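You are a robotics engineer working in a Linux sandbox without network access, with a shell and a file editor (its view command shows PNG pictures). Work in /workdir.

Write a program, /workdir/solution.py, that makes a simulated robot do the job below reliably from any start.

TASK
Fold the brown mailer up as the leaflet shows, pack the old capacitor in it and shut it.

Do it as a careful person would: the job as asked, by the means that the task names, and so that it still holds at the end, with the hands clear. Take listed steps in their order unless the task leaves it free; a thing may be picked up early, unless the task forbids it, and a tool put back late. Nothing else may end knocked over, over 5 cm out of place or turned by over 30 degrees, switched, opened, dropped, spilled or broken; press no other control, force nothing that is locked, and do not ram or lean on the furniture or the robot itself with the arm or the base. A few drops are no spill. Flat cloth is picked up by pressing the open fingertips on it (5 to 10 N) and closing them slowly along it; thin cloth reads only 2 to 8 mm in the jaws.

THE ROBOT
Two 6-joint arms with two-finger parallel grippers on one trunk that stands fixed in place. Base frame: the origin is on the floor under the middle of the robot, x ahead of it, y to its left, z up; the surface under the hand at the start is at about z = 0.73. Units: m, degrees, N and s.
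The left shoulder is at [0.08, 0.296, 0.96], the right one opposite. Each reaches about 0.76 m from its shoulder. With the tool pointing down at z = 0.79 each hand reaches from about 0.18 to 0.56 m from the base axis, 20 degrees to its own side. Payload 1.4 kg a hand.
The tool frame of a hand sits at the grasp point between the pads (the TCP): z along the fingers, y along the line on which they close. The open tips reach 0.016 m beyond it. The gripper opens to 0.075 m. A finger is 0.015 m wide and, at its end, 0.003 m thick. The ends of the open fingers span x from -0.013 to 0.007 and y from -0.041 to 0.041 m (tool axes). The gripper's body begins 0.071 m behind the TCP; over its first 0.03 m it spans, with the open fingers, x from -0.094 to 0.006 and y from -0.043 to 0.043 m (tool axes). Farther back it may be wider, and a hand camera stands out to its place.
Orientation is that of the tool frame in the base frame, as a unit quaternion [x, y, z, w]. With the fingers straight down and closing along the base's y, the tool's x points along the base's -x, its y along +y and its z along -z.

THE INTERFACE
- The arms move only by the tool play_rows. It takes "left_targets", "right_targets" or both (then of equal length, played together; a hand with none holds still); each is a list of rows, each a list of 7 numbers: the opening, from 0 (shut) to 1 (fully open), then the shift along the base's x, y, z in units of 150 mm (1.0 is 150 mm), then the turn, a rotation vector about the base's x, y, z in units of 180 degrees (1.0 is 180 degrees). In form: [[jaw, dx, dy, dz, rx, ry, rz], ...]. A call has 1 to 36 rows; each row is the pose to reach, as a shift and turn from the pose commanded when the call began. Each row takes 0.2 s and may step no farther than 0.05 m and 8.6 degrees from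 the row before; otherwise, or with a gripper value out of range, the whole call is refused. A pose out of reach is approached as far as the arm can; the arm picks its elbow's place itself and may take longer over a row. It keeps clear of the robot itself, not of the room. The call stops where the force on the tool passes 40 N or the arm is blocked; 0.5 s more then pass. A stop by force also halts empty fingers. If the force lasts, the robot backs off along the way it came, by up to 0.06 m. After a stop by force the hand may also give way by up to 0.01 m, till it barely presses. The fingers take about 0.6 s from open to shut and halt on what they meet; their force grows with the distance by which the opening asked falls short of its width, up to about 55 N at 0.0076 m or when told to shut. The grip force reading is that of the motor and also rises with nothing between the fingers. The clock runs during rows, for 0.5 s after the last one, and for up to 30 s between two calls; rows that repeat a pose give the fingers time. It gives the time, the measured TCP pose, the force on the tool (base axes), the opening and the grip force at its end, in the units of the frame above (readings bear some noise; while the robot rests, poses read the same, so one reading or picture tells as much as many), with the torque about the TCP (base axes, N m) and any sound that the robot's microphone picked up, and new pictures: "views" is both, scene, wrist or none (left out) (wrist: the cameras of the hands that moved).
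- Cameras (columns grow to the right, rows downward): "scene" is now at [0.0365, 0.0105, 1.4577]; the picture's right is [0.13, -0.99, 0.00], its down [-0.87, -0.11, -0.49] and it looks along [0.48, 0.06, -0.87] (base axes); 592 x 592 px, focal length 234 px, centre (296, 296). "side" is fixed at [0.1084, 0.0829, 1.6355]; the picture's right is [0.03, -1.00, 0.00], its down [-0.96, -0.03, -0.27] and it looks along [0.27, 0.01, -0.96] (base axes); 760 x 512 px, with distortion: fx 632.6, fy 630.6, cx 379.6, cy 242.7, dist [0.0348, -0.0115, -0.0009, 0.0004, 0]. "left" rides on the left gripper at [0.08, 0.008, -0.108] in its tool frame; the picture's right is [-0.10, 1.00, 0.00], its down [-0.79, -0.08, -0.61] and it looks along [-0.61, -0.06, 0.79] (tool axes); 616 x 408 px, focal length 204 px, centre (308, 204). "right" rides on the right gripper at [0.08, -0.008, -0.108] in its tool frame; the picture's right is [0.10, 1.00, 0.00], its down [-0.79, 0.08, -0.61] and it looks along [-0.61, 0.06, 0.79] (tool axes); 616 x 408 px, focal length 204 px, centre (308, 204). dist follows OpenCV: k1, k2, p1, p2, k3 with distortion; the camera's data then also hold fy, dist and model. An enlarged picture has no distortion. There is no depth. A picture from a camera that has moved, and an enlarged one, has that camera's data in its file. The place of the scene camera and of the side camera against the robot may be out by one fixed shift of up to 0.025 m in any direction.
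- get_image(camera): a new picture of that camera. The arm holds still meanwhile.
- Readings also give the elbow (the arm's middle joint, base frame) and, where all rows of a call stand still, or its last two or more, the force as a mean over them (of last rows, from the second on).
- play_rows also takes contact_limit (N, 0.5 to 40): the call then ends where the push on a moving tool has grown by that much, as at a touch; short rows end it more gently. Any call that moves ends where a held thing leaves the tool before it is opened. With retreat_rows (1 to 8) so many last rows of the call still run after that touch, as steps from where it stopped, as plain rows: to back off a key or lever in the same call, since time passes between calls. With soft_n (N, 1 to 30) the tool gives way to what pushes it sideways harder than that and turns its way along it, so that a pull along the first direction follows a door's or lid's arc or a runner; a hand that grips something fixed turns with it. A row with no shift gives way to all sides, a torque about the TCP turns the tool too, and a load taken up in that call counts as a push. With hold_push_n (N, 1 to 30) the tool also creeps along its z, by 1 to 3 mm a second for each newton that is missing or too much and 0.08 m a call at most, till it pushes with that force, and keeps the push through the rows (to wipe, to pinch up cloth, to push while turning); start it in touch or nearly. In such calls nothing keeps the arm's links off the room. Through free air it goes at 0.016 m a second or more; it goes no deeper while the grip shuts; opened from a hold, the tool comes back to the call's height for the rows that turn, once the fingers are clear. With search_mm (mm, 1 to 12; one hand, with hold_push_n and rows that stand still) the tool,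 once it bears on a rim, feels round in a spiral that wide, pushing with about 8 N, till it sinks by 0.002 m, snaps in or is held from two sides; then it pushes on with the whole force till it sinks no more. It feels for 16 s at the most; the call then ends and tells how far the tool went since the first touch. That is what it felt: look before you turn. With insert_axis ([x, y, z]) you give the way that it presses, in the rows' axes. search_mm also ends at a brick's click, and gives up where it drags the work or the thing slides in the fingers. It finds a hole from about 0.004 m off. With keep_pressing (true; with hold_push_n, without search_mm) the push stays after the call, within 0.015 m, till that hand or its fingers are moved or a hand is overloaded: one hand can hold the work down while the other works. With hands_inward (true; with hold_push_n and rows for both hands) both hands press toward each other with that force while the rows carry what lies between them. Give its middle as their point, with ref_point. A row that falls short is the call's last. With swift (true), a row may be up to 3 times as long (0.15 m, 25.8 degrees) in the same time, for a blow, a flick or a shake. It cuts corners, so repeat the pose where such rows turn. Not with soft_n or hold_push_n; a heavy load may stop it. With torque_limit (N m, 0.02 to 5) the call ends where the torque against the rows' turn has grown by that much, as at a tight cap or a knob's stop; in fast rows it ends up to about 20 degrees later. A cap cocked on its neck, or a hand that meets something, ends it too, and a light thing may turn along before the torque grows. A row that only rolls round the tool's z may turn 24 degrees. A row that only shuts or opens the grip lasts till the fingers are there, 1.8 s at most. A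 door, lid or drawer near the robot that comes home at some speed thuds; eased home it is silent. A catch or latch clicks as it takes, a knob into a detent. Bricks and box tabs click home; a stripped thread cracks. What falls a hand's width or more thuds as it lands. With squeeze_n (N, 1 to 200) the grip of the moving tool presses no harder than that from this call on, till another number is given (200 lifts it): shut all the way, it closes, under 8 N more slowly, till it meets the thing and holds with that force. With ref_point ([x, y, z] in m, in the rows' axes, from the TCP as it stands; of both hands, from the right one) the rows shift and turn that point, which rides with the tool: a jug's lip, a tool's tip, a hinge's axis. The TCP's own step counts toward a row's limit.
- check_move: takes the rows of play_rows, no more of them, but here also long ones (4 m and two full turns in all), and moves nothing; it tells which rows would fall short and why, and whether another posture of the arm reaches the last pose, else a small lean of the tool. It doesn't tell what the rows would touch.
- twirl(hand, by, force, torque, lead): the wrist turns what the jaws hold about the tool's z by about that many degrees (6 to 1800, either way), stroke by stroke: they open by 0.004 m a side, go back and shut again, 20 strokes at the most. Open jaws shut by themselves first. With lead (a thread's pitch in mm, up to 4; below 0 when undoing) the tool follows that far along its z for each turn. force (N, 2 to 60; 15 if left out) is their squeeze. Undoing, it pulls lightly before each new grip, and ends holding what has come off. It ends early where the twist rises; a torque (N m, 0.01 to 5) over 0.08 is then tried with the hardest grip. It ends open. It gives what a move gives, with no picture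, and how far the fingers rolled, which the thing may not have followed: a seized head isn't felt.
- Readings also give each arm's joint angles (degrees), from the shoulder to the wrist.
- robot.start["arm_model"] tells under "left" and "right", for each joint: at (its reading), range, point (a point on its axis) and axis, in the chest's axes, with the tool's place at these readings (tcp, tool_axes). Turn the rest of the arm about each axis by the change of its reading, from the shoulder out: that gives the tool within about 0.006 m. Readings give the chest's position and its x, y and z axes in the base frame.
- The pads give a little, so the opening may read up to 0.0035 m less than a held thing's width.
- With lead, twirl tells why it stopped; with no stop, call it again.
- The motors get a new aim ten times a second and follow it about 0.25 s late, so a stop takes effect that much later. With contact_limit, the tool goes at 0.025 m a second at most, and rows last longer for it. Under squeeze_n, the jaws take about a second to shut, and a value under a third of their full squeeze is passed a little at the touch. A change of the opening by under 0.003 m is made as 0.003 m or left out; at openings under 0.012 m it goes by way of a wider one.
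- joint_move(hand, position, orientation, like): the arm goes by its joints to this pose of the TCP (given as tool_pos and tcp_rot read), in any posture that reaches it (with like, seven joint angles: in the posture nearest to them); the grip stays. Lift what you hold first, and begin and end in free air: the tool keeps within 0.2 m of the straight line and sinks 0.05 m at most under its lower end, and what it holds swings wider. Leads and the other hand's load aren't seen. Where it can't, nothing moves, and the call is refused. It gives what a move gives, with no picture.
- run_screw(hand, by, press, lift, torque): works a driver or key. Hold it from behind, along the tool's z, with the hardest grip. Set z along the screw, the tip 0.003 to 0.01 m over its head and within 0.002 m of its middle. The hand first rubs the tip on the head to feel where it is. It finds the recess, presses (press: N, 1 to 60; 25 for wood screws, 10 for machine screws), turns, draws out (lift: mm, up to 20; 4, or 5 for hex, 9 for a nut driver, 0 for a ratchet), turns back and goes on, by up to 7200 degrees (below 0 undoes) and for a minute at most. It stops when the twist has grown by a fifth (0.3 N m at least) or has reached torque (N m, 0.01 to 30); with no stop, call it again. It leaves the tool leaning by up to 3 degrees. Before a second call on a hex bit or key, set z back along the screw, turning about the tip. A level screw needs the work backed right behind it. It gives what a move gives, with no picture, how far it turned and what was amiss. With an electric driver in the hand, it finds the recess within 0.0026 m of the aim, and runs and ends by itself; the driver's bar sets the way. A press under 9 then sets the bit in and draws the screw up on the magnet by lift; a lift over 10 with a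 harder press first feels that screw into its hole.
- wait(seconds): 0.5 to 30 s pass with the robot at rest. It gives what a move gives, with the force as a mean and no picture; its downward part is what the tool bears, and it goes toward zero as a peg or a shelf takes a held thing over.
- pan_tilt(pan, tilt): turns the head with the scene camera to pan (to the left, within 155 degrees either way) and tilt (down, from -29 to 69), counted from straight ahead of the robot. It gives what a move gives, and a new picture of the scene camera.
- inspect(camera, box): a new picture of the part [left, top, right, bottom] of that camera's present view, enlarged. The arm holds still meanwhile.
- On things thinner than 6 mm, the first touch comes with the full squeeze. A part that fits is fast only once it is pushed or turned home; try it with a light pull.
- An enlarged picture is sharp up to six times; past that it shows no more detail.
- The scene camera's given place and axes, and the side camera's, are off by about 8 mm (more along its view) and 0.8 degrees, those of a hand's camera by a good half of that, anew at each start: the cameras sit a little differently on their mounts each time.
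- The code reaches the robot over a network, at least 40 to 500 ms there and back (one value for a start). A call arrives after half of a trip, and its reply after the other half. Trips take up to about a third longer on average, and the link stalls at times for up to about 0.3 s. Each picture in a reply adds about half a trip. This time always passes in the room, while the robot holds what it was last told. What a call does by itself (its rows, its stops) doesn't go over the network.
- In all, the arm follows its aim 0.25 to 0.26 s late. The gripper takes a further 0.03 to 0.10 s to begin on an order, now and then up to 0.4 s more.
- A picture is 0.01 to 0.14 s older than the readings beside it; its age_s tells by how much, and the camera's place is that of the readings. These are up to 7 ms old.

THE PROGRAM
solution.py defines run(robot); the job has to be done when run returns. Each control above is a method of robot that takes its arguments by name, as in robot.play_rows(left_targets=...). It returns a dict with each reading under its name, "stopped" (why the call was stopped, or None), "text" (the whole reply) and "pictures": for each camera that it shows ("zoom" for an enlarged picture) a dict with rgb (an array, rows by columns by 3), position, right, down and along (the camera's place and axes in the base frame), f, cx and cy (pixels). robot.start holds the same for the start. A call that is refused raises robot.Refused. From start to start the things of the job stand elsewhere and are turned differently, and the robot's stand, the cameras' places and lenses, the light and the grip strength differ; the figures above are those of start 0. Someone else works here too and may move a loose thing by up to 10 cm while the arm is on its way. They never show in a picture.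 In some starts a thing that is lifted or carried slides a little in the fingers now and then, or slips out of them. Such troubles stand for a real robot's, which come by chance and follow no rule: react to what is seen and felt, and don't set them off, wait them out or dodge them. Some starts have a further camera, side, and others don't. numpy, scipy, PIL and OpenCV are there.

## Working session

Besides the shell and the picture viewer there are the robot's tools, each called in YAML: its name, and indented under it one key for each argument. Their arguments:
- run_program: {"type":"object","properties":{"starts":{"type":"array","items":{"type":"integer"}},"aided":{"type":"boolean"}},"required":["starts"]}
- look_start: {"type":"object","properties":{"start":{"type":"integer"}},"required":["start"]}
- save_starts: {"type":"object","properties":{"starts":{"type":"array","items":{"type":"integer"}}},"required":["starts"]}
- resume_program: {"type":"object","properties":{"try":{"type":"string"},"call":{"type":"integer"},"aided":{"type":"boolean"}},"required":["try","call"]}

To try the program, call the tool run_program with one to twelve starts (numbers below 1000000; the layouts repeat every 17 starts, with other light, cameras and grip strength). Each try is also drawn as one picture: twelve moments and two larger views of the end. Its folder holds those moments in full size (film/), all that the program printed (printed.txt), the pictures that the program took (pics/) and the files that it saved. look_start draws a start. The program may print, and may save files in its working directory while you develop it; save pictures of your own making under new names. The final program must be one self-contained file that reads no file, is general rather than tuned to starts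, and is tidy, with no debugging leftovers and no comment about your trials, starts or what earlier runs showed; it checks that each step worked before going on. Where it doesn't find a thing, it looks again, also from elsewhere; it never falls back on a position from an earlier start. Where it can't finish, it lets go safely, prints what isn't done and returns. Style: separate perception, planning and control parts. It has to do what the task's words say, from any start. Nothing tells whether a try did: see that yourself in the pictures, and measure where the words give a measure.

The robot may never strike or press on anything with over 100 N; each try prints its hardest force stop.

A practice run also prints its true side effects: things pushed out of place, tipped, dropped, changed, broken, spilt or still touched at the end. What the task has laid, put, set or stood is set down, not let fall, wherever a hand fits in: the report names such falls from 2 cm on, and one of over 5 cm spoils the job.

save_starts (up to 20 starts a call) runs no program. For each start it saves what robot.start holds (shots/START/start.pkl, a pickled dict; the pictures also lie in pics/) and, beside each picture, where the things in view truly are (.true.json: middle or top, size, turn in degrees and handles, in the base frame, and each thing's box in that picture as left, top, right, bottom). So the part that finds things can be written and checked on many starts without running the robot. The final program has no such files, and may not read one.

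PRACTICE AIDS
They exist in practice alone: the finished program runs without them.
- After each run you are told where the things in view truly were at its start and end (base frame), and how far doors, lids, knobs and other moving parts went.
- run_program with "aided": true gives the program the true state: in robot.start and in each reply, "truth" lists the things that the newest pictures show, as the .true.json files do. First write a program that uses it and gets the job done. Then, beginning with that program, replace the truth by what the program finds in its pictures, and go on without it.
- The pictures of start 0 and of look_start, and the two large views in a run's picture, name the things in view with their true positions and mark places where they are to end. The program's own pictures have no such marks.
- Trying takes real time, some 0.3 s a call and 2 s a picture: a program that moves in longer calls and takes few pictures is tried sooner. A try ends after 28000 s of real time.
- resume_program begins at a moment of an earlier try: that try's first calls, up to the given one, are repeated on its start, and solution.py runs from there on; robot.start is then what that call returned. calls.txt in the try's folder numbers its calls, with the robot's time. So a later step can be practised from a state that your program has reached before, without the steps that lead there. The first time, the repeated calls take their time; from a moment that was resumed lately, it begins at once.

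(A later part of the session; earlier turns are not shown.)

```bash
cd /workdir; cat dev/dbg.py
```

```text
import pickle, time, traceback
np.set_printoptions(precision=1, suppress=True, linewidth=200)
NAMES = {'front': 'front wall', 'back': 'back wall', 'lid': 'lid', 'tuck': 'tuck flap'}
for s_, n_ in ((1, 'right'), (-1, 'left')):
    for a_, b_ in (('front ear', 'front ear'), ('back ear', 'back ear'), ('outer', 'outer wall'), ('top', 'wall top'), ('inner', 'inner wall'), ('wing', 'lid wing')): NAMES[a_, s_] = f'{n_} {b_}'
SHORT = {k: ''.join(w[0] for w in n.split()) for k, n in NAMES.items()}
class DBG: log = None; T = {}; fresh = {}; shown = {}; calls = 0; data = []; states = {}; t0 = time.time(); step = ''; B = None; map = Frame(); kept = []; fits = 0
def debug(*a):
    DBG.log = DBG.log or open('log.txt', 'w'); print(*a, file=DBG.log, flush=True)
def fmt(v, n=0): return ','.join(f'{round(float(x), n) + 0:.{n}f}' for x in v)
_note = Bot.note
def note(s, r):
    DBG.calls += 1
    if 'truth' in r: T = {t['name'].replace('brown mailer', '').strip(): t for t in r['truth']}; DBG.T.update(T); DBG.fresh.update(T); DBG.latest = T
    return _note(s, r)
Bot.note = note
def true_frame(T):
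    P = [(0, 0)] * ('' in T); Q = [T['']['centre'][:2]] if '' in T else []
    for n, p in (('front wall', (0, -54)), ('back wall', (0, 54)), ('right outer wall', (93.3, 0)), ('left outer wall', (-93.3, 0))):
        if n in T: P.append(p); Q.append(T[n]['pivot'][:2])
    if len(P) < 3: t = DBG.T['']; return Frame(vec(*(np.array(t['centre'][:2]) * 1000), TABLE), t['yaw'])
    P = np.array(P, float); Q = np.array(Q) * 1000; p, q = P - P.mean(0), Q - Q.mean(0)
    yaw = np.degrees(np.arctan2((p[:, 0] * q[:, 1] - p[:, 1] * q[:, 0]).sum(), (p * q).sum()))
    if '' in T: yaw = T['']['yaw'] + np.clip(wrap(yaw - T['']['yaw']), -.5, .5)
    return Frame(vec(*(Q.mean(0) - Rz(yaw)[:2, :2] @ P.mean(0)), TABLE), yaw)
def true_can():
    t = DBG.T['old capacitor']; f = Frame(vec(*(np.array(t['centre'][:2]) * 1000), t['foot_top_z'][0] * 1000), t['yaw']); return Frame(f.out((-6, 0, 0)), f.yaw)
def debug_keep(view, camera, pic): DBG.kept = DBG.kept[-5:] + [dict(camera=camera, pos=view.pos, axes=view.axes, f=pic['f'], cx=pic['cx'], cy=pic['cy'], png=cv2.imencode('.png', pic['rgb'])[1])]
def changes():
    now = {k: DBG.T[n]['now'] for k, n in NAMES.items() if n in DBG.T}; o = ' '.join(f'{SHORT[k]}={a:.0f}' for k, a in now.items() if abs(a - DBG.shown.get(k, 0)) > 1.5)
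    DBG.shown.update({k: a for k, a in now.items() if abs(a - DBG.shown.get(k, 0)) > 1.5}); return o
def show(B, tag, h=None):
    o = tag
    if h:
        a = B.A[h]; p = B.tip(h, a.key.at); o += f' p {fmt(p)} e {fmt(p - B.f.into(a.key.p))} F {fmt(B.f.R.T @ a.force(a.key.at))}' + (f' w {a.opening:.0f}' if a.opening > .6 else '')
    if DBG.T:
        o += ' | ' + changes(); t = DBG.T['']; d = B.f.into(DBG.map.out(np.array(t['centre']) * 1000)); dy = wrap(t['yaw'] + DBG.map.yaw - B.f.yaw)
        if norm(d[:2]) > 2.5 or abs(dy) > 1.5 or t['tilt'] > 1: o += f" box {fmt(d)} y{dy:.0f} t{t['tilt']}"
    debug(o + f" @{B.last['time_s']:.0f}")
def say(s, B, t):
    h = s.h; p = B.tip(h, s.at)
    debug(f'    {t}: w {B.A[h].opening:.1f} gf {B.last[h + "_grasp_force"]} lean {measured_lean(B, s):.1f} d {(p - s.e) @ s.flap.n:.1f}/{s.d:.0f} z {p[2]:.1f}', changes())
def debug_check(B, P):
    out = {}
    for name in P.stages:
        q, m, C = loaded(B.A[P.hand].reach, P.keys(name), B.f); hold = P.far if name in ('open', 'turn', 'press', 'out') and hasattr(P, 'far') else P.hold
        table, body = room_gap(B.room, C); v = [m.min(), table.min(), body.min() - 30]
        if hold: _, mh, H = loaded(B.A[P.other].reach, [hold, lifted(hold, 40, UP)], B.f); v += [mh.min(), arms_gap(C, H[:1]).min() - 30]
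        if min(v) < 3: out[name] = fmt(v)
    if out: debug('  tight', out)
def debug_step(B, what): DBG.step = what; DBG.before = dict(B.angles), (B.f.t, B.f.yaw); debug(f'## {what} call {DBG.calls} @{B.last["time_s"]:.0f}')
def plain(f): return f and (f.t, f.yaw)
def save_state(B):
    DBG.states[round(B.last['time_s'], 1)] = dict(errors={h: a.errors for h, a in B.A.items()}, head=B.head, room=B.room.__dict__, f=plain(B.f), can=plain(B.can), angles=dict(B.angles), packed=B.packed, scene=B.pics['scene'],
        A={h: (a.qc, a.goal, a.slip, dict(a.key.__dict__), a.jaw, a.adrift) for h, a in B.A.items()}, T=dict(DBG.T), map=plain(DBG.map))
    pickle.dump(dict(start=DBG.start, states=DBG.states), open('states.pkl', 'wb'))
_correct = Arm.correct
def correct(s, errors): s.errors = np.array(errors); _correct(s, errors)
Arm.correct = correct
def debug_begin(B): DBG.start = dict(B.r.start)
def debug_error(): debug(traceback.format_exc()[-1500:])
def report(text): debug('FAILED' if 'folded' not in text else '', text); print(text[:160])
def debug_end(B):
    debug(traceback.format_exc()[-1500:] if __import__('sys').exc_info()[0] else 'end'); print(f"t {B.last['time_s']:.0f} real {time.time() - DBG.t0:.0f}", dict(B.tries).values(), ' '.join(f'{SHORT[k]}={a:.0f}' for k, a in B.angles.items()))
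def mapped(f): return Frame(DBG.map.out(f.t - (0, 0, 0)), f.yaw + DBG.map.yaw)
def debug_map(B):
    if DBG.T: t = true_frame(DBG.T); m = Frame(ZERO, wrap(B.f.yaw - t.yaw)); DBG.map = Frame(B.f.t - m.out(t.t), m.yaw); debug('gauge', fmt(B.f.t - t.t, 1), f'{m.yaw:.1f}')
def log_fit(B, shape, views):
    fresh = DBG.fresh; truth = dict(f=plain(mapped(true_frame(fresh))), tilt=DBG.T['']['tilt'], angles={k: DBG.T[n]['now'] for k, n in NAMES.items() if n in fresh}, can=plain(mapped(true_can()))) if DBG.T else None
    with open('data.pkl', 'ab') as out:
        pickle.dump(dict(step=DBG.step, prior=DBG.prior, truth=truth, views=DBG.kept[-3:], time=B.last['time_s'], got=(plain(shape.frame), dict(shape.angles)),
            hands={h: (a.now().p, a.now().R, a.opening, arm_balls(a)[0]) for h, a in B.A.items()}), out)
    DBG.fit = f'#{DBG.fits} ag {shape.agreement(views):.2f}'; DBG.fits += 1
    if truth:
        f = Frame(*truth['f']); bad = [f'{SHORT[k]}={a:.0f}' for k, a in truth['angles'].items() if abs(a - shape.angles[k]) > (4 if k in ('front', 'back', 'lid', 'tuck') else 9)]
        if not is_near(f, shape.frame, 3, 1.2): bad.append(f'pos {fmt(f.into(shape.frame.t)[:2])} y{wrap(shape.frame.yaw - f.yaw):.1f}')
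        if bad: DBG.fit += ' TRUE ' + ' '.join(bad)
    if shape.agreement(views) <= .45: debug('   poor fit', DBG.fit)
def log_sense(B):
    off = f' CAN OFF {fmt(B.can.t - mapped(true_can()).t)}' if DBG.T and norm((B.can.t - mapped(true_can()).t)[:2]) > 8 else ''
    save_state(B); debug(f'   = {fmt(B.f.t[:2])} yaw {B.f.yaw:.1f} can {fmt(B.can.t[:2])} {B.can.yaw:.0f}', ' '.join(f'{SHORT[k]}={a:.0f}' for k, a in B.angles.items() if abs(a) > 3), f'call {DBG.calls}', DBG.fit + off)
```

```bash
cd /workdir; sed -n 2146,2940p tmp/tidy_out.py
```

```text
# Planning: the folds
# --------------------------------------------------------------------------------------------------------------------

HAND = {1: 'right', -1: 'left'}  # the hand that works on each side of the mailer
# For each fold: how the working hand is tilted at some angles of the crease (see blend), and where and how the other
# hand holds the mailer down.
TILTS = {
    'back': dict(
        x=-8,
        knots=[(0, 332, 41, 37), (46, 293, 33, 42), (90, 300, 25, 35), (155, 305, 25, 30)],
        hold=(-135, -20, 311, -16, -48)
    ),
    'back ear': dict(knots=[(0, 230, 32, -24), (90, 269, 29, -43), (150, 255, 24, -50)], hold=(-34, -7, 175, -32, -6)),
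    'front ear': dict(knots=[(0, 346, 26, -16), (90, 232, 27, -31), (150, 193, 28, 7)], hold=(-48, 17, 276, -10, -36)),
    'wing': dict(knots=[(0, 0, 50, 0), (90, 0, 50, 0), (150, 0, 50, 0)], hold=(0, 0, 195, -30, -30)),
    'fold tuck': dict(x=35, goal=106, knots=[(0, 76, 20, 0)], hold=(-85, -20, 0, -62, -20)),
    'shut': dict(x=0, flip=-1, knots=[(0, 0, 28, 0)])
}


def touch(angles, name, spot, rot, force=0.0, gap=0.0, face=1):
    """The key at which the shut fingers touch the outside (face -1: the inside) of a panel, over a spot of the flat
    blank.
    """
    turn, shift = placements(angles)[name]
    fingers = FINGERS @ (turn.T @ rot).T + vec(*spot, 0)
    depth = (face * fingers[on_panel(name, fingers), 2]).max(initial=0) + 1.5 + gap
    return Key(shift + turn @ vec(*spot, -face * depth), rot, 0.0, face * force * turn[:, 2], TIP, ZERO)


def press_key(spot, rot, force):
    """Shut fingers pressing on a level spot."""
    return Key(vec(*spot) - UP * (FINGERS @ rot.T)[:, 2].min(), rot, 0.0, -force * UP, TIP, ZERO)


def holder(pose, z, force, side=1):
    """The key of a holding hand for a pose (x, y, camera, lean_x, lean_y)."""
    x, y, *tilt = pose
    return press_key((side * x, y, z), blend([(0, *tilt)], 0, side), force)


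def side_hold(side):
    """The hand that holds the floor while the other works on a side."""
    return holder((-30, -9, 266, -21, -28), 3, 16, side)


def ridge_hold(side, x, y, roll, lean, tilt):
    """A hand that holds the mailer down by a locked side."""
    rot = across(side, lean, roll, tilt)
    return Key(vec(x * side, y, 59) + 12 * rot[:, 2], rot, 0.0, -18 * UP, TIP, ZERO)


def far_hold(angles, side):
    """The holding hand drawn away from a side, so that the other has room to turn."""
    if angles['outer', -side] < 75:
        return holder((-116, -12, 270, -20, -27), 3, 16, side)
    return ridge_hold(side, -85, -20, 0, -62, -25)


def hover(key):
    """The key from which a holding hand comes down."""
    return lifted(key, 40, UP) if key.pos[2] > 40 else lifted(key, 90)


class Push:
    """A fold: one hand holds the mailer down while the other goes through named stages.

    A stage is a list of (key, the creases' angles then), in the mailer's frame.
    """

    def __init__(self, hand, hold, angles):
        self.hand = hand
        self.other = HANDS[hand == 'left']
        self.hold = hold
        self.angles = angles
        self.stages = {}

    def keys(self, stage=None):
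        return [key for name in ([stage] if stage else self.stages) for key, _ in self.stages[name]]

    def add(self, stage, key, state):
        self.stages.setdefault(stage, []).append((key, {**self.angles, **state}))

    def touch(self, stage, state, panel, spot, rot, force=0.0, gap=0.0, back=0.0, up=0.0, face=1):
        """Add a key at which the shut fingers touch a panel."""
        key = touch({**self.angles, **state}, panel, spot, rot, force, gap, face)
        key.pos = key.pos - back * rot[:, 2] + up * UP
        key.pos[2] = max(key.pos[2], 4 - (FINGERS @ rot.T)[:, 2].min())
        self.add(stage, key, state)
        return key


def raise_back(angles, tilts, goal=164):
    """A fingertip under the tuck swings the lid up, slides down it onto the back wall and bends that over."""
    push = Push('right', holder(tilts['hold'], 3, 15), angles)
    start = angles['back']
    rest = sprung(goal)

    def at(stage, angle, lid, panel, y, force=0.0, slide=0.0, **options):
        state = {'back': angle, 'lid': lid, 'tuck': angles['tuck'] + 3.3 * force * (panel == 'tuck')}
        key = push.touch(stage, state, panel, (tilts['x'], y), blend(tilts['knots'], angle), force, **options)
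        key.force = key.force - slide * force * placements({**angles, **state})[panel][0][:, 1]
        return key

    out = lifted(at('lift', start, angles['lid'], 'tuck', 242), 24, Y)
    push.add('in', lifted(out, 60, UP), {})
    push.add('in', lifted(out, 8, UP), {})
    push.add('in', out, {})
    for angle in steps(min(start, 76), 88, 12):
        at(
            'lift', angle, min(14, angles['lid'] + angle - start), 'tuck', 242,
            2.3 * min(1, 0.5 + (angle - start) / 30)
        )
    for angle, lid, force in ((74, 10, 1.5), (60, 6, 0.8), (46, 2, 0)):
        at('lift', angle, lid, 'tuck', 242, force)
    for panel, y, gap in (('tuck', 242, 16), ('tuck', 214, 16), ('lid', 200, 12), ('lid', 195, 0)):
        at('shift', 46, 2, panel, y, gap=gap)
    for angle, lid, y, force, slide in (
        (60, 6, 195, 1, 0), (74, 10, 195, 2, 0), (88, 9, 165, 3.4, 0.55), (100, 8, 135, 4, 0.55),
        (112, 5, 114, 5.3, 0.55)
    ):
        at('push', angle, lid, 'lid', y, force, slide)
    for angle, y, force, slide in ((124, 99, 7, 0.55), (140, 97, 9, 0.2)):
        at('push', angle, 3, 'back', y, force, slide)
    for angle, force in ((152, 12), (160, 16), (goal, 20), (goal, 22)):
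        at('crease', angle, min(3, 152 - angle), 'back', 97, force)
    for angle in steps(goal, rest + 8, 20):
        at('out', angle, 3, 'back', 97, 7 * (angle - rest) / (goal - rest))
    at('out', rest, 4, 'back', 96, gap=18)
    at('out', rest, 4, 'back', 96, gap=25, back=70)
    return push


def nudge(angles, wall, side=1, goal=85):
    """A fingertip sets a wall just short of upright: the front wall itself, the back wall by a wing of the lid."""
    push = Push(HAND[side], side_hold(side), angles)
    start = angles[wall]
    face = 1 if start < goal else -1
    panel, spot, force, rot = (
        (('wing', side), (side * 108, 166), 0.7, pointing(90 + side * 177, side * 44, -4))
        if wall == 'back'
        else ('front', (side * 62, -94), 1.2, pointing(90 + side * 250, side * 32, -18))
    )

    def at(stage, angle, force=0.0, **options):
        push.touch(stage, {wall: angle}, panel, spot, rot, force, face=face, **options)

    at('in', start, gap=13, back=65)
    at('in', start, gap=13)
    at('push', start, gap=3)
    at('push', goal, force * (face > 0))
    at('push', goal, force * (face > 0))
    at('out', goal, gap=15)
    at('out', goal, gap=15, back=65)
    return push


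def fold_ear(angles, name, tilts, goal=152):
    """A fingertip swings an ear round its upright crease."""
    kind, side = name
    start = angles[name]
    rest = sprung(goal) + 3
    push = Push(HAND[side], holder(tilts['hold'], 3, 14, side), angles)

    def at(stage, angle, load=0.0, **options):
        push.touch(
            stage,
            {name: angle},
            name,
            (side * 129, 72 if kind == 'back ear' else -72),
            blend(tilts['knots'], angle, side),
            2 * load,
            **options
        )

    at('in', start, gap=12, back=65)
    at('in', start, gap=12)
    at('in', start)
    for angle in steps(start, goal, 15):
        at('push', angle, min(1, 0.4 + (angle - start) / 40))
    for angle in steps(goal, rest, 20):
        at('out', angle, 0.8 * (angle - rest) / (goal - rest))
    at('out', rest, gap=12)
    at('out', rest, gap=12, back=65)
    return push


def raise_side(angles, side):
    """The jaws take the curled inner wall and stand the outer wall up by it."""
    push = Push(HAND[side], side_hold(side), angles)
    outer, top, inner = side_strip(side)
    start = angles[outer]
    curl = angles[top] + angles[inner]
    first = max(55, start + curl + 15)

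    def at(stage, angle, slope, force=0.0, width=0.0):
        state = {outer: angle, inner: slope - angle - angles[top]}
        turn, shift = placements({**angles, **state})[inner]
        key = Key(
            shift + turn @ vec(side * 176, -8, 0),
            across(side, 90 - slope, 0, -32),
            width,
            force * vec(-side * sind(angle), 0, cosd(angle)),
            TIP,
            ZERO
        )
        push.add(stage, key, state)
        return key

    turn, shift = placements(angles)[inner]
    edge = shift + turn @ vec(side * 204, -8, 0)
    rot = across(side, 90 - first, 0, -32)
    low = vec(edge[0] + side * 10, -8, max(6, edge[2] - 22))
    ready = Key(low + OPEN / 2 * vec(-side * sind(first), 0, cosd(first)), rot, OPEN, ZERO, TIP, ZERO)
    for up in (70, 10, 0):
        push.add('in', lifted(ready, up, UP), {})
    for _ in range(3):
        at('pinch', start, first)
    for angle in steps(start, 93, 15):
        at('push', angle, first + (100 - first) * (angle - start) / (93 - start), 2.6)
    at('out', 70, (150 + curl) / 2, 1)
    at('out', 50, 50 + curl)
    push.add('out', lifted(at('out', 50, 50 + curl, width=30), 55), {outer: 48})
    return push


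class RollSide(Push):
    """The inner finger rolls a side over the ears and holds it there, while the outer finger swings onto the ridge
    and presses the tabs home.
    """

    WIDTH = 50.0
    RADIUS = 30
    CREASE = vec(91, 0, 58)
    ALONG = -11
    TILT = -30
    SLOPES = (205, 214, 224, 240)

    def __init__(self, angles, side):
        super().__init__(HAND[side], side_hold(side), angles)
        self.side = side
        outer, top, inner = self.names = side_strip(side)
        self.far = far_hold(angles, side)
        self.at = (6, -side * np.sign(across(side, 0)[0, 1]), 16)
        if angles[top] + angles[inner] < 85:
            self.push_inner_wall(angles)
        else:
            self.push_outer_wall(angles)
        for slope in self.SLOPES:
            self.add('wipe', self.wipe(slope, 6), {outer: 90, top: 15, inner: slope - 105})
        for x, z, lean, width in ((76, 34, 3, 22), (81, 33, 0, 15), (81, 33, 0, 15), (81, 33, 0, 15)):
            self.add('squeeze', self.pinch(x, z, lean, width, 3), {outer: 90, top: 50, inner: 125})
        self.finish(85, 34)

    def push_inner_wall(self, angles):
        """A side that stands open is stood up and bent inward by its inner wall."""
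        outer, top, inner = self.names
        start = angles[outer]
        curl = angles[inner]
        firm = curl + 0.7 * min(curl * 0.67 + 11, 35)

        def at(stage, outer_angle, top_angle, inner_angle, lean, force=0.0, **options):
            key = self.touch(
                stage,
                {outer: outer_angle, top: top_angle, inner: inner_angle},
                inner,
                (self.side * (151 + self.RADIUS), self.ALONG + 5),
                across(self.side, lean),
                force,
                **options
            )
            key.width = self.WIDTH
            key.at = (0,) + self.at[1:]
            slope = outer_angle + top_angle + inner_angle
            key.force = (
                key.force
                + np.interp(slope, (120, 170), (0, 0.45)) * force * vec(self.side * cosd(slope), 0, sind(slope))
            )

        for gap, back in ((10, 50), (10, 0), (2, 0)):
            at('in', start, angles[top], curl, 26, gap=gap, back=back)
        for outer_angle in steps(start, 90, 15):
            share = (outer_angle - start) / (90 - start)
            at('push', outer_angle, angles[top] + 7 * share, curl + (firm - curl) * share, 26, share * 3.3)
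        for inner_angle in steps(firm, max(90, firm + 5), 12):
            at('roll', 90, angles[top] + 10, inner_angle, 22, 4.2)

    def push_outer_wall(self, angles):
        """A side that has sprung back rolled up is stood up by the outer finger."""
        outer = self.names[0]
        start = min(angles[outer], 80)

        def at(stage, angle, lean, width, force=0.0, gap=0.0, back=0.0):
            turn, shift = placements({**angles, outer: angle})[outer]
            rot = across(self.side, lean)
            self.add(
                stage,
                Key(
                    shift + turn @ vec(self.side * 135, self.ALONG + 5, -1.5 - gap) - back * rot[:, 2],
                    rot,
                    width,
                    force * turn[:, 2],
                    (0, -self.at[1], 16),
                    ZERO
                ),
                {outer: angle}
            )

        for gap, back in ((12, 55), (12, 0), (2, 0)):
            at('in', start, 33, 62, gap=gap, back=back)
        for angle in steps(start, 91, 12):
            at('push', angle, 33, 62, 7 * (angle - start) / (91 - start))
        for lean, width in ((20, 45), (10, 37), (2, 35)):
            at('roll', 91, lean, width, 7)

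    def pinch(self, x, z, lean=0.0, width=12.0, force=0.0):
        """The jaws squeezing the double wall, the inner fingertip at x and z."""
        return Key(
            vec(self.side * x, self.ALONG, z), across(self.side, lean, 0, self.TILT), width, -force * UP, self.at,
            ZERO, width
        )

    def against(self, x, z, width, lean, roll=0.0, rise=0.0):
        """The inner fingertip holding the inner wall against the ears."""
        return Key(
            vec(self.side * x, self.ALONG, z), across(self.side, lean, roll, self.TILT), width,
            vec(7 * self.side, 0, rise), self.at, ZERO
        )

    def wipe(self, slope, force):
        """The inner finger wiping the inner wall down to a slope."""
        along = vec(cosd(slope), 0, sind(slope))
        normal = cross(along, Y)
        share = np.clip((slope - 190) / 50, 0, 1)
        mirror = vec(self.side, 1, 1)
        pos = self.CREASE + self.RADIUS * along - 1.5 * normal + self.ALONG * Y
        return Key(
            pos * mirror,
            across(self.side, 20 - 15 * share, 0, -28 + share * (self.TILT + 28)),
            self.WIDTH,
            force * (normal + np.interp(slope, (222, 240), (0.5, 0.1)) * along) * mirror,
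            self.at,
            ZERO
        )

    def finish(self, x, z):
        """Plan the last stages anew, for the inner fingertip resting on the wall at x and z."""
        for stage in ('open', 'turn', 'press', 'out'):
            self.stages.pop(stage, None)
        shut = dict(zip(self.names, (90, 90, 90)))
        tip = (6, -self.at[1], 16)
        width = np.clip((64 - z) / sind(-self.TILT), 44, 70)
        for opening, lean in ((12, 0), (20, -3), (35, -8), (50, -12)):
            self.add('open', self.against(x, z, opening, lean), {})
        turn = np.degrees(np.arccos((6.5 + 0.1 * (63 - z)) / width))
        for share in (0, 0.33, 0.67, 1):
            last = self.against(x, z, width, -12 + 6 * share, turn * share)
            self.add('turn', last, shut)
        spot = last.point(tip)
        lever = last.pos - spot
        for z, side, force in (
            (59, 7, 2), (57, 5, 10), (55, 3, 20), (54, 2.5, 23), (54, 2, 26), (54, 3, 29), (54, 1.5, 30), (54, 4, 31),
< truncated lines 363-404 >
...f.angles['lid'] + give}
        turn, shift = placements({**self.angles, **state})['lid']
        yaw, lean, twist = [np.interp(wing, self.knots[:, 0], self.knots[:, i]) for i in (1, 2, 3)]
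        rot = rot_x(twist) @ rot_z(self.side * yaw / 2) @ pointing(90 + 90 * self.side, self.side * lean, 0)
        return Key(
            shift + turn @ vec(self.side * x, height, depth) - back * rot[:, 2],
            rot,
            width,
            turn @ vec(-self.side * force[0], 0, force[1]),
            (6, -finger * np.sign(rot[1, 1]), 16),
            ZERO
        ), state

    def arc(self, angle, force=0.0, gap=0.0, back=0.0):
        """Key and state for the front finger on the wing at an angle."""
        radius, height = np.interp(angle, (30, 90), (31, 29)), np.interp(angle, (35, 80), (146, 152))
        off = 1.5 + gap
        push = force * vec(sind(angle - 8), cosd(angle - 8))
        return self.at(
            angle,
            81.7 + radius * cosd(angle) + off * sind(angle),
            radius * sind(angle) - off * cosd(angle) - 3,
            40,
            push,
            1,
            back,
            12 * cosd(angle) * (force > 0),
            height
        )

    def onward(self, force):
        """Keys and states that push the wing on past the right angle."""
        return [
            self.at(wing, x, -4, width, (force, 0))
            for wing, x, width in ((110, 72, 35), (128, 60, 33), (140, 48, 31), (142, 42, 30))
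        ]


def fold_tuck(angles, tilts):
    """The jaws take the tuck from its free edge and bend it forward, tilting the lid back."""
    push = Push('right', ridge_hold(1, *tilts['hold']), angles)
    _, slope, skew, _ = tilts['knots'][0]
    start = angles['tuck']
    goal = tilts['goal']
    rest = sprung(goal)
    lean = slope - goal

    def at(stage, lid, tuck, width=0.0, load=0.0, back=0.0):
        state = {'lid': lid, 'tuck': tuck}
        turn, shift = placements({**angles, **state})['tuck']
        rot = turn @ rot_x(-90) @ pointing(0, skew, 0)
        lid_axes = placements({**angles, **state})['lid'][0]
        push.add(
            stage,
            Key(
                shift + turn @ vec(tilts['x'], 223, 0) - back * rot[:, 2],
                rot,
                width,
                -6.3 * load * lid_axes[:, 2],
                TIP,
                340 * load * X
            ),
            state
        )

    at('in', angles['lid'], start, 60, back=60)
    at('in', angles['lid'], start, 60)
    for _ in range(3):
        at('pinch', angles['lid'], start)
    for share in np.linspace(0, 1, 8)[1:]:
        at(
            'push', angles['lid'] + (lean - angles['lid']) * share, start + (goal - start) * share,
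            load=min(1, 3 * share)
        )
    at('push', lean, goal, load=1)
    for share in (0.7, 0.35, 0):
        at('out', lean * (0.4 + 0.6 * share), rest + (goal - rest) * share, load=share)
    for back in (0, 0, 55):
        at('out', lean * 0.4, rest, 45, back=back)
    return push


def shut_lid(angles, tilts):
    """The open jaws straddle the lid's front corner: one finger brings the lid down and steers the tuck in, the other
    presses the lid home.
    """
    push = Push('right', None, angles)
    _, _, beta, _ = tilts['knots'][0]
    start, rest = angles['lid'], angles['tuck']
    tuck_arm, lid_arm = 28, 55
    rot = grip(90, 0, beta, tilts['flip'])
    edge = 6 if rot[2, 0] < 0 else -7
    finger = np.sign(rot[1, 1])

    def spots(lid, tuck):
        place = placements({**angles, 'lid': lid, 'tuck': tuck})
        (lid_axes, lid_shift), (tuck_axes, tuck_shift) = place['lid'], place['tuck']
        return (
            lid_shift + lid_axes @ vec(tilts['x'], 105 + lid_arm, -1.5),
            tuck_shift + tuck_axes @ vec(tilts['x'], 209.8 + tuck_arm, -1.5),
            lid_axes,
            tuck_axes
        )

    def span(lid, tuck):
        d = np.subtract(*spots(lid, tuck)[:2])
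        return -np.degrees(np.arctan2(d[2], d[1])), norm(d)

    def on_tuck(stage, lid, tuck, shut=0.0, press=0.0, pose=None, gap=0.0):
        on_top, on_flap, lid_axes, tuck_axes = spots(lid, tuck)
        lean, width = pose or span(lid, tuck)
        bend = min(340, 7.3 * (tuck - rest)) / tuck_arm
        along = np.clip(
            (shut - press * lid_arm - bend * (tuck_arm + 105 * cosd(tuck))) / (105 * sind(tuck)),
            -0.4 * bend,
            0.4 * bend
        )
        down = press * (lid_axes @ vec(0, 0.3, 1))
        push.add(
            stage,
            Key(
                on_flap - gap * tuck_axes[:, 2], grip(90, lean, beta, tilts['flip']), width,
                down + tuck_axes @ vec(0, along, bend), (edge, -finger, 16), cross(on_top - on_flap, down),
                bend / 6 * (press > 0)
            ),
            {'lid': lid, 'tuck': tuck}
        )

    def on_lid(stage, lid, lean, width, press=0.0, gap=0.0):
        on_top, _, lid_axes, _ = spots(lid, 90)
        push.add(
            stage,
            Key(
                on_top - gap * lid_axes[:, 2], grip(90, lean, beta, tilts['flip']), width, press * lid_axes[:, 2],
                (edge, finger, 16), ZERO
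            ),
            {'lid': lid, 'tuck': 177 - lid}
        )

    lean, width = span(54, rest + 21)

    def ahead(lid):
        return lean - 10 - (52 - lid) / 2, width

    for gap in (35, 12, 0):
        on_tuck('in', start, rest, pose=ahead(start), gap=gap)
    for lid in steps(start, 52, 12):
        share = min(1, (lid - start) / 20)
        on_tuck('push', lid, rest + 21 * share, 340 * share, pose=ahead(lid))
    for tuck, press in zip(np.linspace(rest + 21, 114, 5), (3, 6, 9, 11, 11)):
        on_tuck('bend', 54, tuck, 340, press)
    for lid in (58, 62, 66, 70):
        on_tuck('enter', lid, 114, 340, 11)
    lean, width = span(70, 114)
    for more, back, press in ((6, 0, 9), (14, 4, 8), (28, 8, 8)):
        on_lid('free', 71, lean + back, min(OPEN, width + more), press)
    for lid, press in ((76, 12), (82, 14), (87, 16), (90, 20), (91, 24)):
        on_lid('press', lid, lean + 8, OPEN, press)
    for press, gap in ((10, 0), (0, 0), (0, 15), (0, 70)):
        on_lid('out', 90, lean + 8, OPEN, press, gap)
    return push


def press_lid(angles):
    """A fingertip presses on the front of a lid that is nearly shut."""
    push = Push('right', None, angles)
    rot = pointing(0, 20, 0)

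    def at(stage, lid, force=0.0, **options):
        push.touch(stage, {'lid': lid}, 'lid', (0, 190), rot, force, **options)

    at('in', angles['lid'], gap=60)
    at('in', angles['lid'], gap=8)
    for lid, force in ((angles['lid'], 0), ((angles['lid'] + 90) / 2, 8), (90, 14), (91, 22), (91, 22)):
        at('push', lid, force)
    at('out', 90, 8)
    at('out', 90)
    at('out', 90, gap=60)
    return push


def fitted(bot, make, tilts, enough=5, tip=30):
    """The fold that make(tilts) plans, with the hands' tilts adapted to where the mailer stands."""
    push = make(tilts)
    meant = []
    count = len(tilts['knots'])
    things = clutter(bot) if not bot.packed else ()
    clouds = [
        cloud[cloud[:, 2] > 4]
        for stage in push.stages.values()
        for cloud in (mailer_cloud(angles) for _, angles in stage)
    ]
    swept = np.vstack([cloud[i % 3::3] for i, cloud in enumerate(clouds[::2])])

    def margin(change):
        push = make(
            {
                **tilts,
                'knots': np.array(tilts['knots']) + np.c_[np.zeros(count), change[:count]],
                'hold': np.array(tilts['hold']) + np.r_[0, 0, change[count]]
            }
        )
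        keys = push.keys()
        _, reach_margin, balls = loaded(bot.arms[push.hand].reach, keys, bot.mailer)
        _, hold_margin, hold_balls = loaded(
            bot.arms[push.other].reach, [push.hold, lifted(push.hold, 60)], bot.mailer
        )
        table, body = room_gap(bot.room, np.vstack([balls, hold_balls]))
        box = (
            [
                hand_gap((cloud - key.tcp()) @ key.rot, key.width, tip).min(initial=99)
                for key, cloud in zip(keys, clouds)
            ]
            + [hand_gap((swept - push.hold.tcp()) @ push.hold.rot, 0, 16).min()]
        )
        box = 1.5 * np.array(box)
        meant.append(np.maximum(0, enough + 2 - box))
        margins = np.r_[
            reach_margin, hold_margin, table - 8, (body - 30) / 2, box + meant[0],
            (arms_gap(balls, hold_balls[:1]) - 35) / 2
        ]
        return (
            -(np.maximum(0, enough + 2 - margins) ** 2).sum() - 0.002 * ((change / (2, 1, 1)) ** 2).sum(),
            margins.min(),
            push
        )

    change = np.zeros((count + 1, 3))
    best = first = margin(change)
    for size in (8, 8, 4, 4):
        for i in np.ndindex(*change.shape):
            for sign in (1, -1):
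                if best[1] >= enough:
                    break
                changed = change.copy()
                changed[i] += sign * size * (2 if i[1] == 0 else 1)
                trial = margin(changed)
                if trial[0] > best[0]:
                    change, best = changed, trial
                    break
    return best[2]


# --------------------------------------------------------------------------------------------------------------------
# Planning: the capacitor
# --------------------------------------------------------------------------------------------------------------------


def can_key(can, tilt, width, up=0.0, force=0.0):
    """The jaws across the capacitor; tilt is (lean, beta, flip)."""
    rot = grip(90, *tilt)
    low = (finger_ends(width or 52) @ rot.T)[:, 2].min()
    return can.key(Key(vec(0, 0, max(20, 4 - low) + up), rot, width, force * UP, (0, 0, 0), ZERO))


def inside_key(bot, turn, tilt, width, up, force=0):
    """The jaws across the capacitor in the mailer, leaning away from the lid."""
    lean = rot_x(11)
    return bot.mailer.key(
        Key(
            vec(0, 1, 28) + up * (lean @ UP), lean @ grip(turn + 90, 0, *tilt[1:]), width, force * UP, (0, 0, 0), ZERO
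        )
    )


def can_tilts(leans=(0,)):
    return list(product(leans, range(-40, 41, 10), (1, -1)))


def awkwardness(tilt):
    return abs(tilt[0]) / 3 + abs(tilt[1]) / 15


def handiness(bot, hand, can, tilt, cloud=None):
    """How well a hand reaches the capacitor at a place."""
    return min(
        rate(bot, hand, [can_key(can, tilt, 70, up, force) for up, force in ((0, 0), (60, 3))], Frame(), cloud), 10
    ) - awkwardness(tilt)


def picks(bot, hand, leans=(0, -9, 9, -17, 17)):
    """(handiness, tilt) of the ways to pick the capacitor up where it lies, the best first."""
    raised = mailer_cloud(bot.angles)
    raised = bot.mailer.out(raised[raised[:, 2] > 6])
    return sorted(
        ((handiness(bot, hand, bot.can, tilt, raised if len(raised) else None), tilt) for tilt in can_tilts(leans)),
        reverse=True
    )


def elbow_room(bot, can, tree):
    """Margin of the capacitor from a tree of level points, from what stands about and from the table's edges."""
    points = can.out(CAN)
    return min(
        tree.query(points[:, :2])[0].min() - 18, bot.room.gap(points).min() - 15, bot.room.on_table(points).min() - 4,
        bot.room.on_table(can.origin) - 32
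    )


def spots(bot, y_max):
    """Frames all over the right part of the table."""
    return [
        Frame(vec(x, y, TABLE), yaw)
        for x in np.arange(max(230, bot.room.near + 34), 620, 15)
        for y in np.arange(bot.room.right + 34, y_max, 15)
        for yaw in range(0, 180, 30)
    ]


def best_move(bot, hand, places):
    """(tilt, place) of the best move of the capacitor to one of the (worth, place); None if the hand can make none.
    """
    best = -99, None
    for (worth, frame), (pick, tilt), half in product(places, picks(bot, hand)[:8], (0, 180)):
        if worth + min(pick, 6) <= best[0] or pick + awkwardness(tilt) < -3:
            continue
        place = Frame(frame.origin, frame.yaw + half)
        put = handiness(bot, hand, place, (0,) + tilt[1:])
        score = worth + min(pick, put, 6) - abs(wrap(place.yaw - bot.can.yaw)) / 100
        if score > best[0] and put > -5:
            best = score, (tilt, place)
    return best[1]


def passing(bot):
    """(tilt, place) for the left hand to move the capacitor to where the right hand reaches it well; None if it
    cannot.
    """
    tree = cKDTree(bot.mailer.out(footprint(bot.angles))[:, :2])
    free = [frame for frame in spots(bot, 100) if frame.origin[1] > -150 and elbow_room(bot, frame, tree) > 5]
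    near = sorted(free, key=lambda frame: norm(frame.origin[:2] - (420, -40)))[:60]
    return best_move(
        bot,
        'left',
        [
            (ease, frame)
            for frame in near
            if (ease := min(6, max(handiness(bot, 'right', frame, tilt) for tilt in can_tilts()))) > 2
        ]
    )


def parking(bot, swept, keys):
    """(hand, tilt, place) for moving the capacitor clear of the points swept by the mailer and of the right hand's
    keys; None if it may or must stay.
    """
    tree = cKDTree(swept[:, :2])
    pos, rot = poses(keys, Frame())
    width = np.array([key.width for key in keys])[:, None]

    def room(can):
        gap = elbow_room(bot, can, tree)
        return gap if gap < -10 else min(gap, hand_gap((can.out(CAN) - pos[:, None]) @ rot, width).min() - 12)

    here, pick = room(bot.can), picks(bot, 'right')[0][0]
    if here > 0 and pick > 4:
        return None
    if pick < -3 and (move := passing(bot)):
        return 'left', *move
    places = [
        (
            min(gap, 20) / 2
            - norm(frame.origin - bot.can.origin) / 60
            - max(0, np.hypot(frame.origin[0] - 60, frame.origin[1] + 300) - 450) / 20,
            frame
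        )
        for frame in spots(bot, -120)
        if (gap := room(frame)) > min(0, here + 8)
    ]
    move = best_move(bot, 'right', sorted(places, key=lambda option: -option[0])[:25])
    return move and ('right', *move)


def packing(bot):
    """(hand, tilt, turn) of the best way to take the capacitor into the mailer."""
    cloud = bot.mailer.out(mailer_cloud(bot.angles))
    best = -9, None
    for hand in HANDS[::-1]:
        for (pick, tilt), turn in product(picks(bot, hand), (0, 180)):
            if pick <= best[0] or pick + awkwardness(tilt) < -4:
                continue
            keys = [inside_key(bot, turn, tilt, 59, up) for up in (0, 70)]
            put = min(rate(bot, hand, keys, Frame()), rate(bot, hand, keys, Frame(), cloud) + 38)
            score = (
                min(pick, put - awkwardness(tilt))
                - abs(wrap(bot.mailer.yaw + turn - bot.can.yaw)) / 100
                - 3 * (hand == 'left')
            )
            if score > best[0] and put > -5:
                best = score, (hand, tilt, turn)
    need(best[1], 'the capacitor is out of reach')
    return best[1]
```

```bash
cd /workdir; grep -n "it=3\|diff_step\|things = clutter(B) if not\|best = first\|score, flap, frames" dev/{core,calib,push,job,plan,ops}.py | cut -c1-330; grep -n "^def rate" -A6 dev/plan.py | cut -c1-260;  grep -n "^def lookout" -A14 dev/*.py | cut -c1-260; grep -n "def ik" dev/core.py; cat tmp/sub.py tmp/lib.py; grep -n "debug" dev/push.py dev/crease.py dev/ops.py | grep -i "first\|things" | cut -c1-250
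```

```text
dev/core.py:106:        s.q = s.drawn.ik(np.array(r[h + '_tool_pos']) * 1000, Rotation.from_quat(r[h + '_tcp_rot']).as_matrix(), np.radians(r[h + '_joint angles'])[Chain.USED], it=3, clip=False)[0]
dev/calib.py:22:    x = least_squares(misfit, np.zeros(37), loss='soft_l1', f_scale=2.5, x_scale=np.r_[BLANK_SPREAD, ERRORS, ERRORS], diff_step=None, max_nfev=25).x; left = misfit(x)
dev/job.py:22:    score, flap, frames, _ = plan_slide(B, B.f, goal, () if B.packed else clutter(B)); debug('bring', goal.t[:2], goal.yaw, round(score)); need(flap, 'the mailer cannot be slid to where the hands reach it')
dev/ops.py:187:    P = make(T); meant = []; n = len(T['knots']); things = clutter(B) if not B.packed else ()
dev/ops.py:196:    x = np.zeros((n + 1, 3)); best = first = margin(x)
16:def rate(B, h, keys, frame, cloud=None, tip=-100, things=None):
17-    """least margin along the keys (degrees, or mm scaled alike)"""
18-    q, m, C = loaded(B.A[h].reach, keys, frame); table, body = room_gap(B.room, C); least = min(m.min(), table.min(), (body.min() - 38) / 2)
19-    if least < -5: return least
20-    p, R = poses(keys, frame); w = np.array([k.w for k in keys])[:, None]
21-    if things is not None and len(things): least = min(least, hand_gap((things - p[:, None]) @ R, w).min() - 6)
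22-    if cloud is None: return least
dev/plan.py:88:def lookout(B, h):
dev/plan.py-89-    """where a hand waits: beside the mailer, with its camera on it"""
dev/plan.py-90-    walls = B.angles['back'] > 45; made = B.lookouts.get(h)
dev/plan.py-91-    if made is None or norm(made[0] - B.f.t) > 50 or made[1] != walls:
dev/plan.py-92-        y = max(230, B.f.t[1] * SIDES[h] + 230); ring = np.array([(cosd(t), sind(t), 0) for t in range(0, 360, 15)])
dev/plan.py-93-        sights = B.f.t + np.vstack([ring * 60, ring * 170, ring * 120 + (50, 0, 190)] if walls else [ring * 120, ring * 190 + 50 * UP, ring * 250])
dev/plan.py-94-        p, R, q, C, seen = vantages(B, h, (260, y, 960), (400, y + 70, 1030), sights)
dev/plan.py-95-        i = np.argmax(seen - abs(q[:, 5]) / 3000 - abs((p + R @ B.A[h].eye)[:, 0] - 320) / 2000); B.lookouts[h] = B.f.t, walls, free_key(p[i], R[i], 14.)
dev/plan.py-96-    return B.lookouts[h][2]
dev/plan.py-97-def home(B, *hands):
dev/plan.py-98-    for h in hands or HANDS: move(B, h, lookout(B, h))
dev/plan.py-99-def make_way(B, h, keys):
dev/plan.py-100-    """get the other hand out of the way of keys given in the base frame"""
dev/plan.py-101-    o = HANDS[h == 'left']; mine = B.A[h].reach.solve(*poses(keys, Frame()))[2]; waiting = B.A[o].reach.solve(*poses([lookout(B, o)], Frame()))[2]
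dev/plan.py-102-    move(B, o, lookout(B, o) if arms_gap(mine, waiting).min() > 45 else ASIDE[o])
61:    def ik(s, p, R, q, it=40, clip=True):
def sub(p,*pairs):
    p='/workdir/'+p; s=open(p).read()
    for a,b in pairs:
        assert s.count(a)==1,(p,a,s.count(a)); s=s.replace(a,b)
    open(p,'w').write(s)
import sys,pickle,time,glob,os;sys.path.insert(0,'/workdir/tmp')
from mont import mont
def load(*names): exec(''.join(open(f'/workdir/dev/{n}.py').read() for n in names),sys.modules['__main__'].__dict__)
dev/ops.py:203:    debug(f'  fitted {first[1]:.0f}->{best[1]:.0f}', x.astype(int).tolist() if x.any() else '')
```

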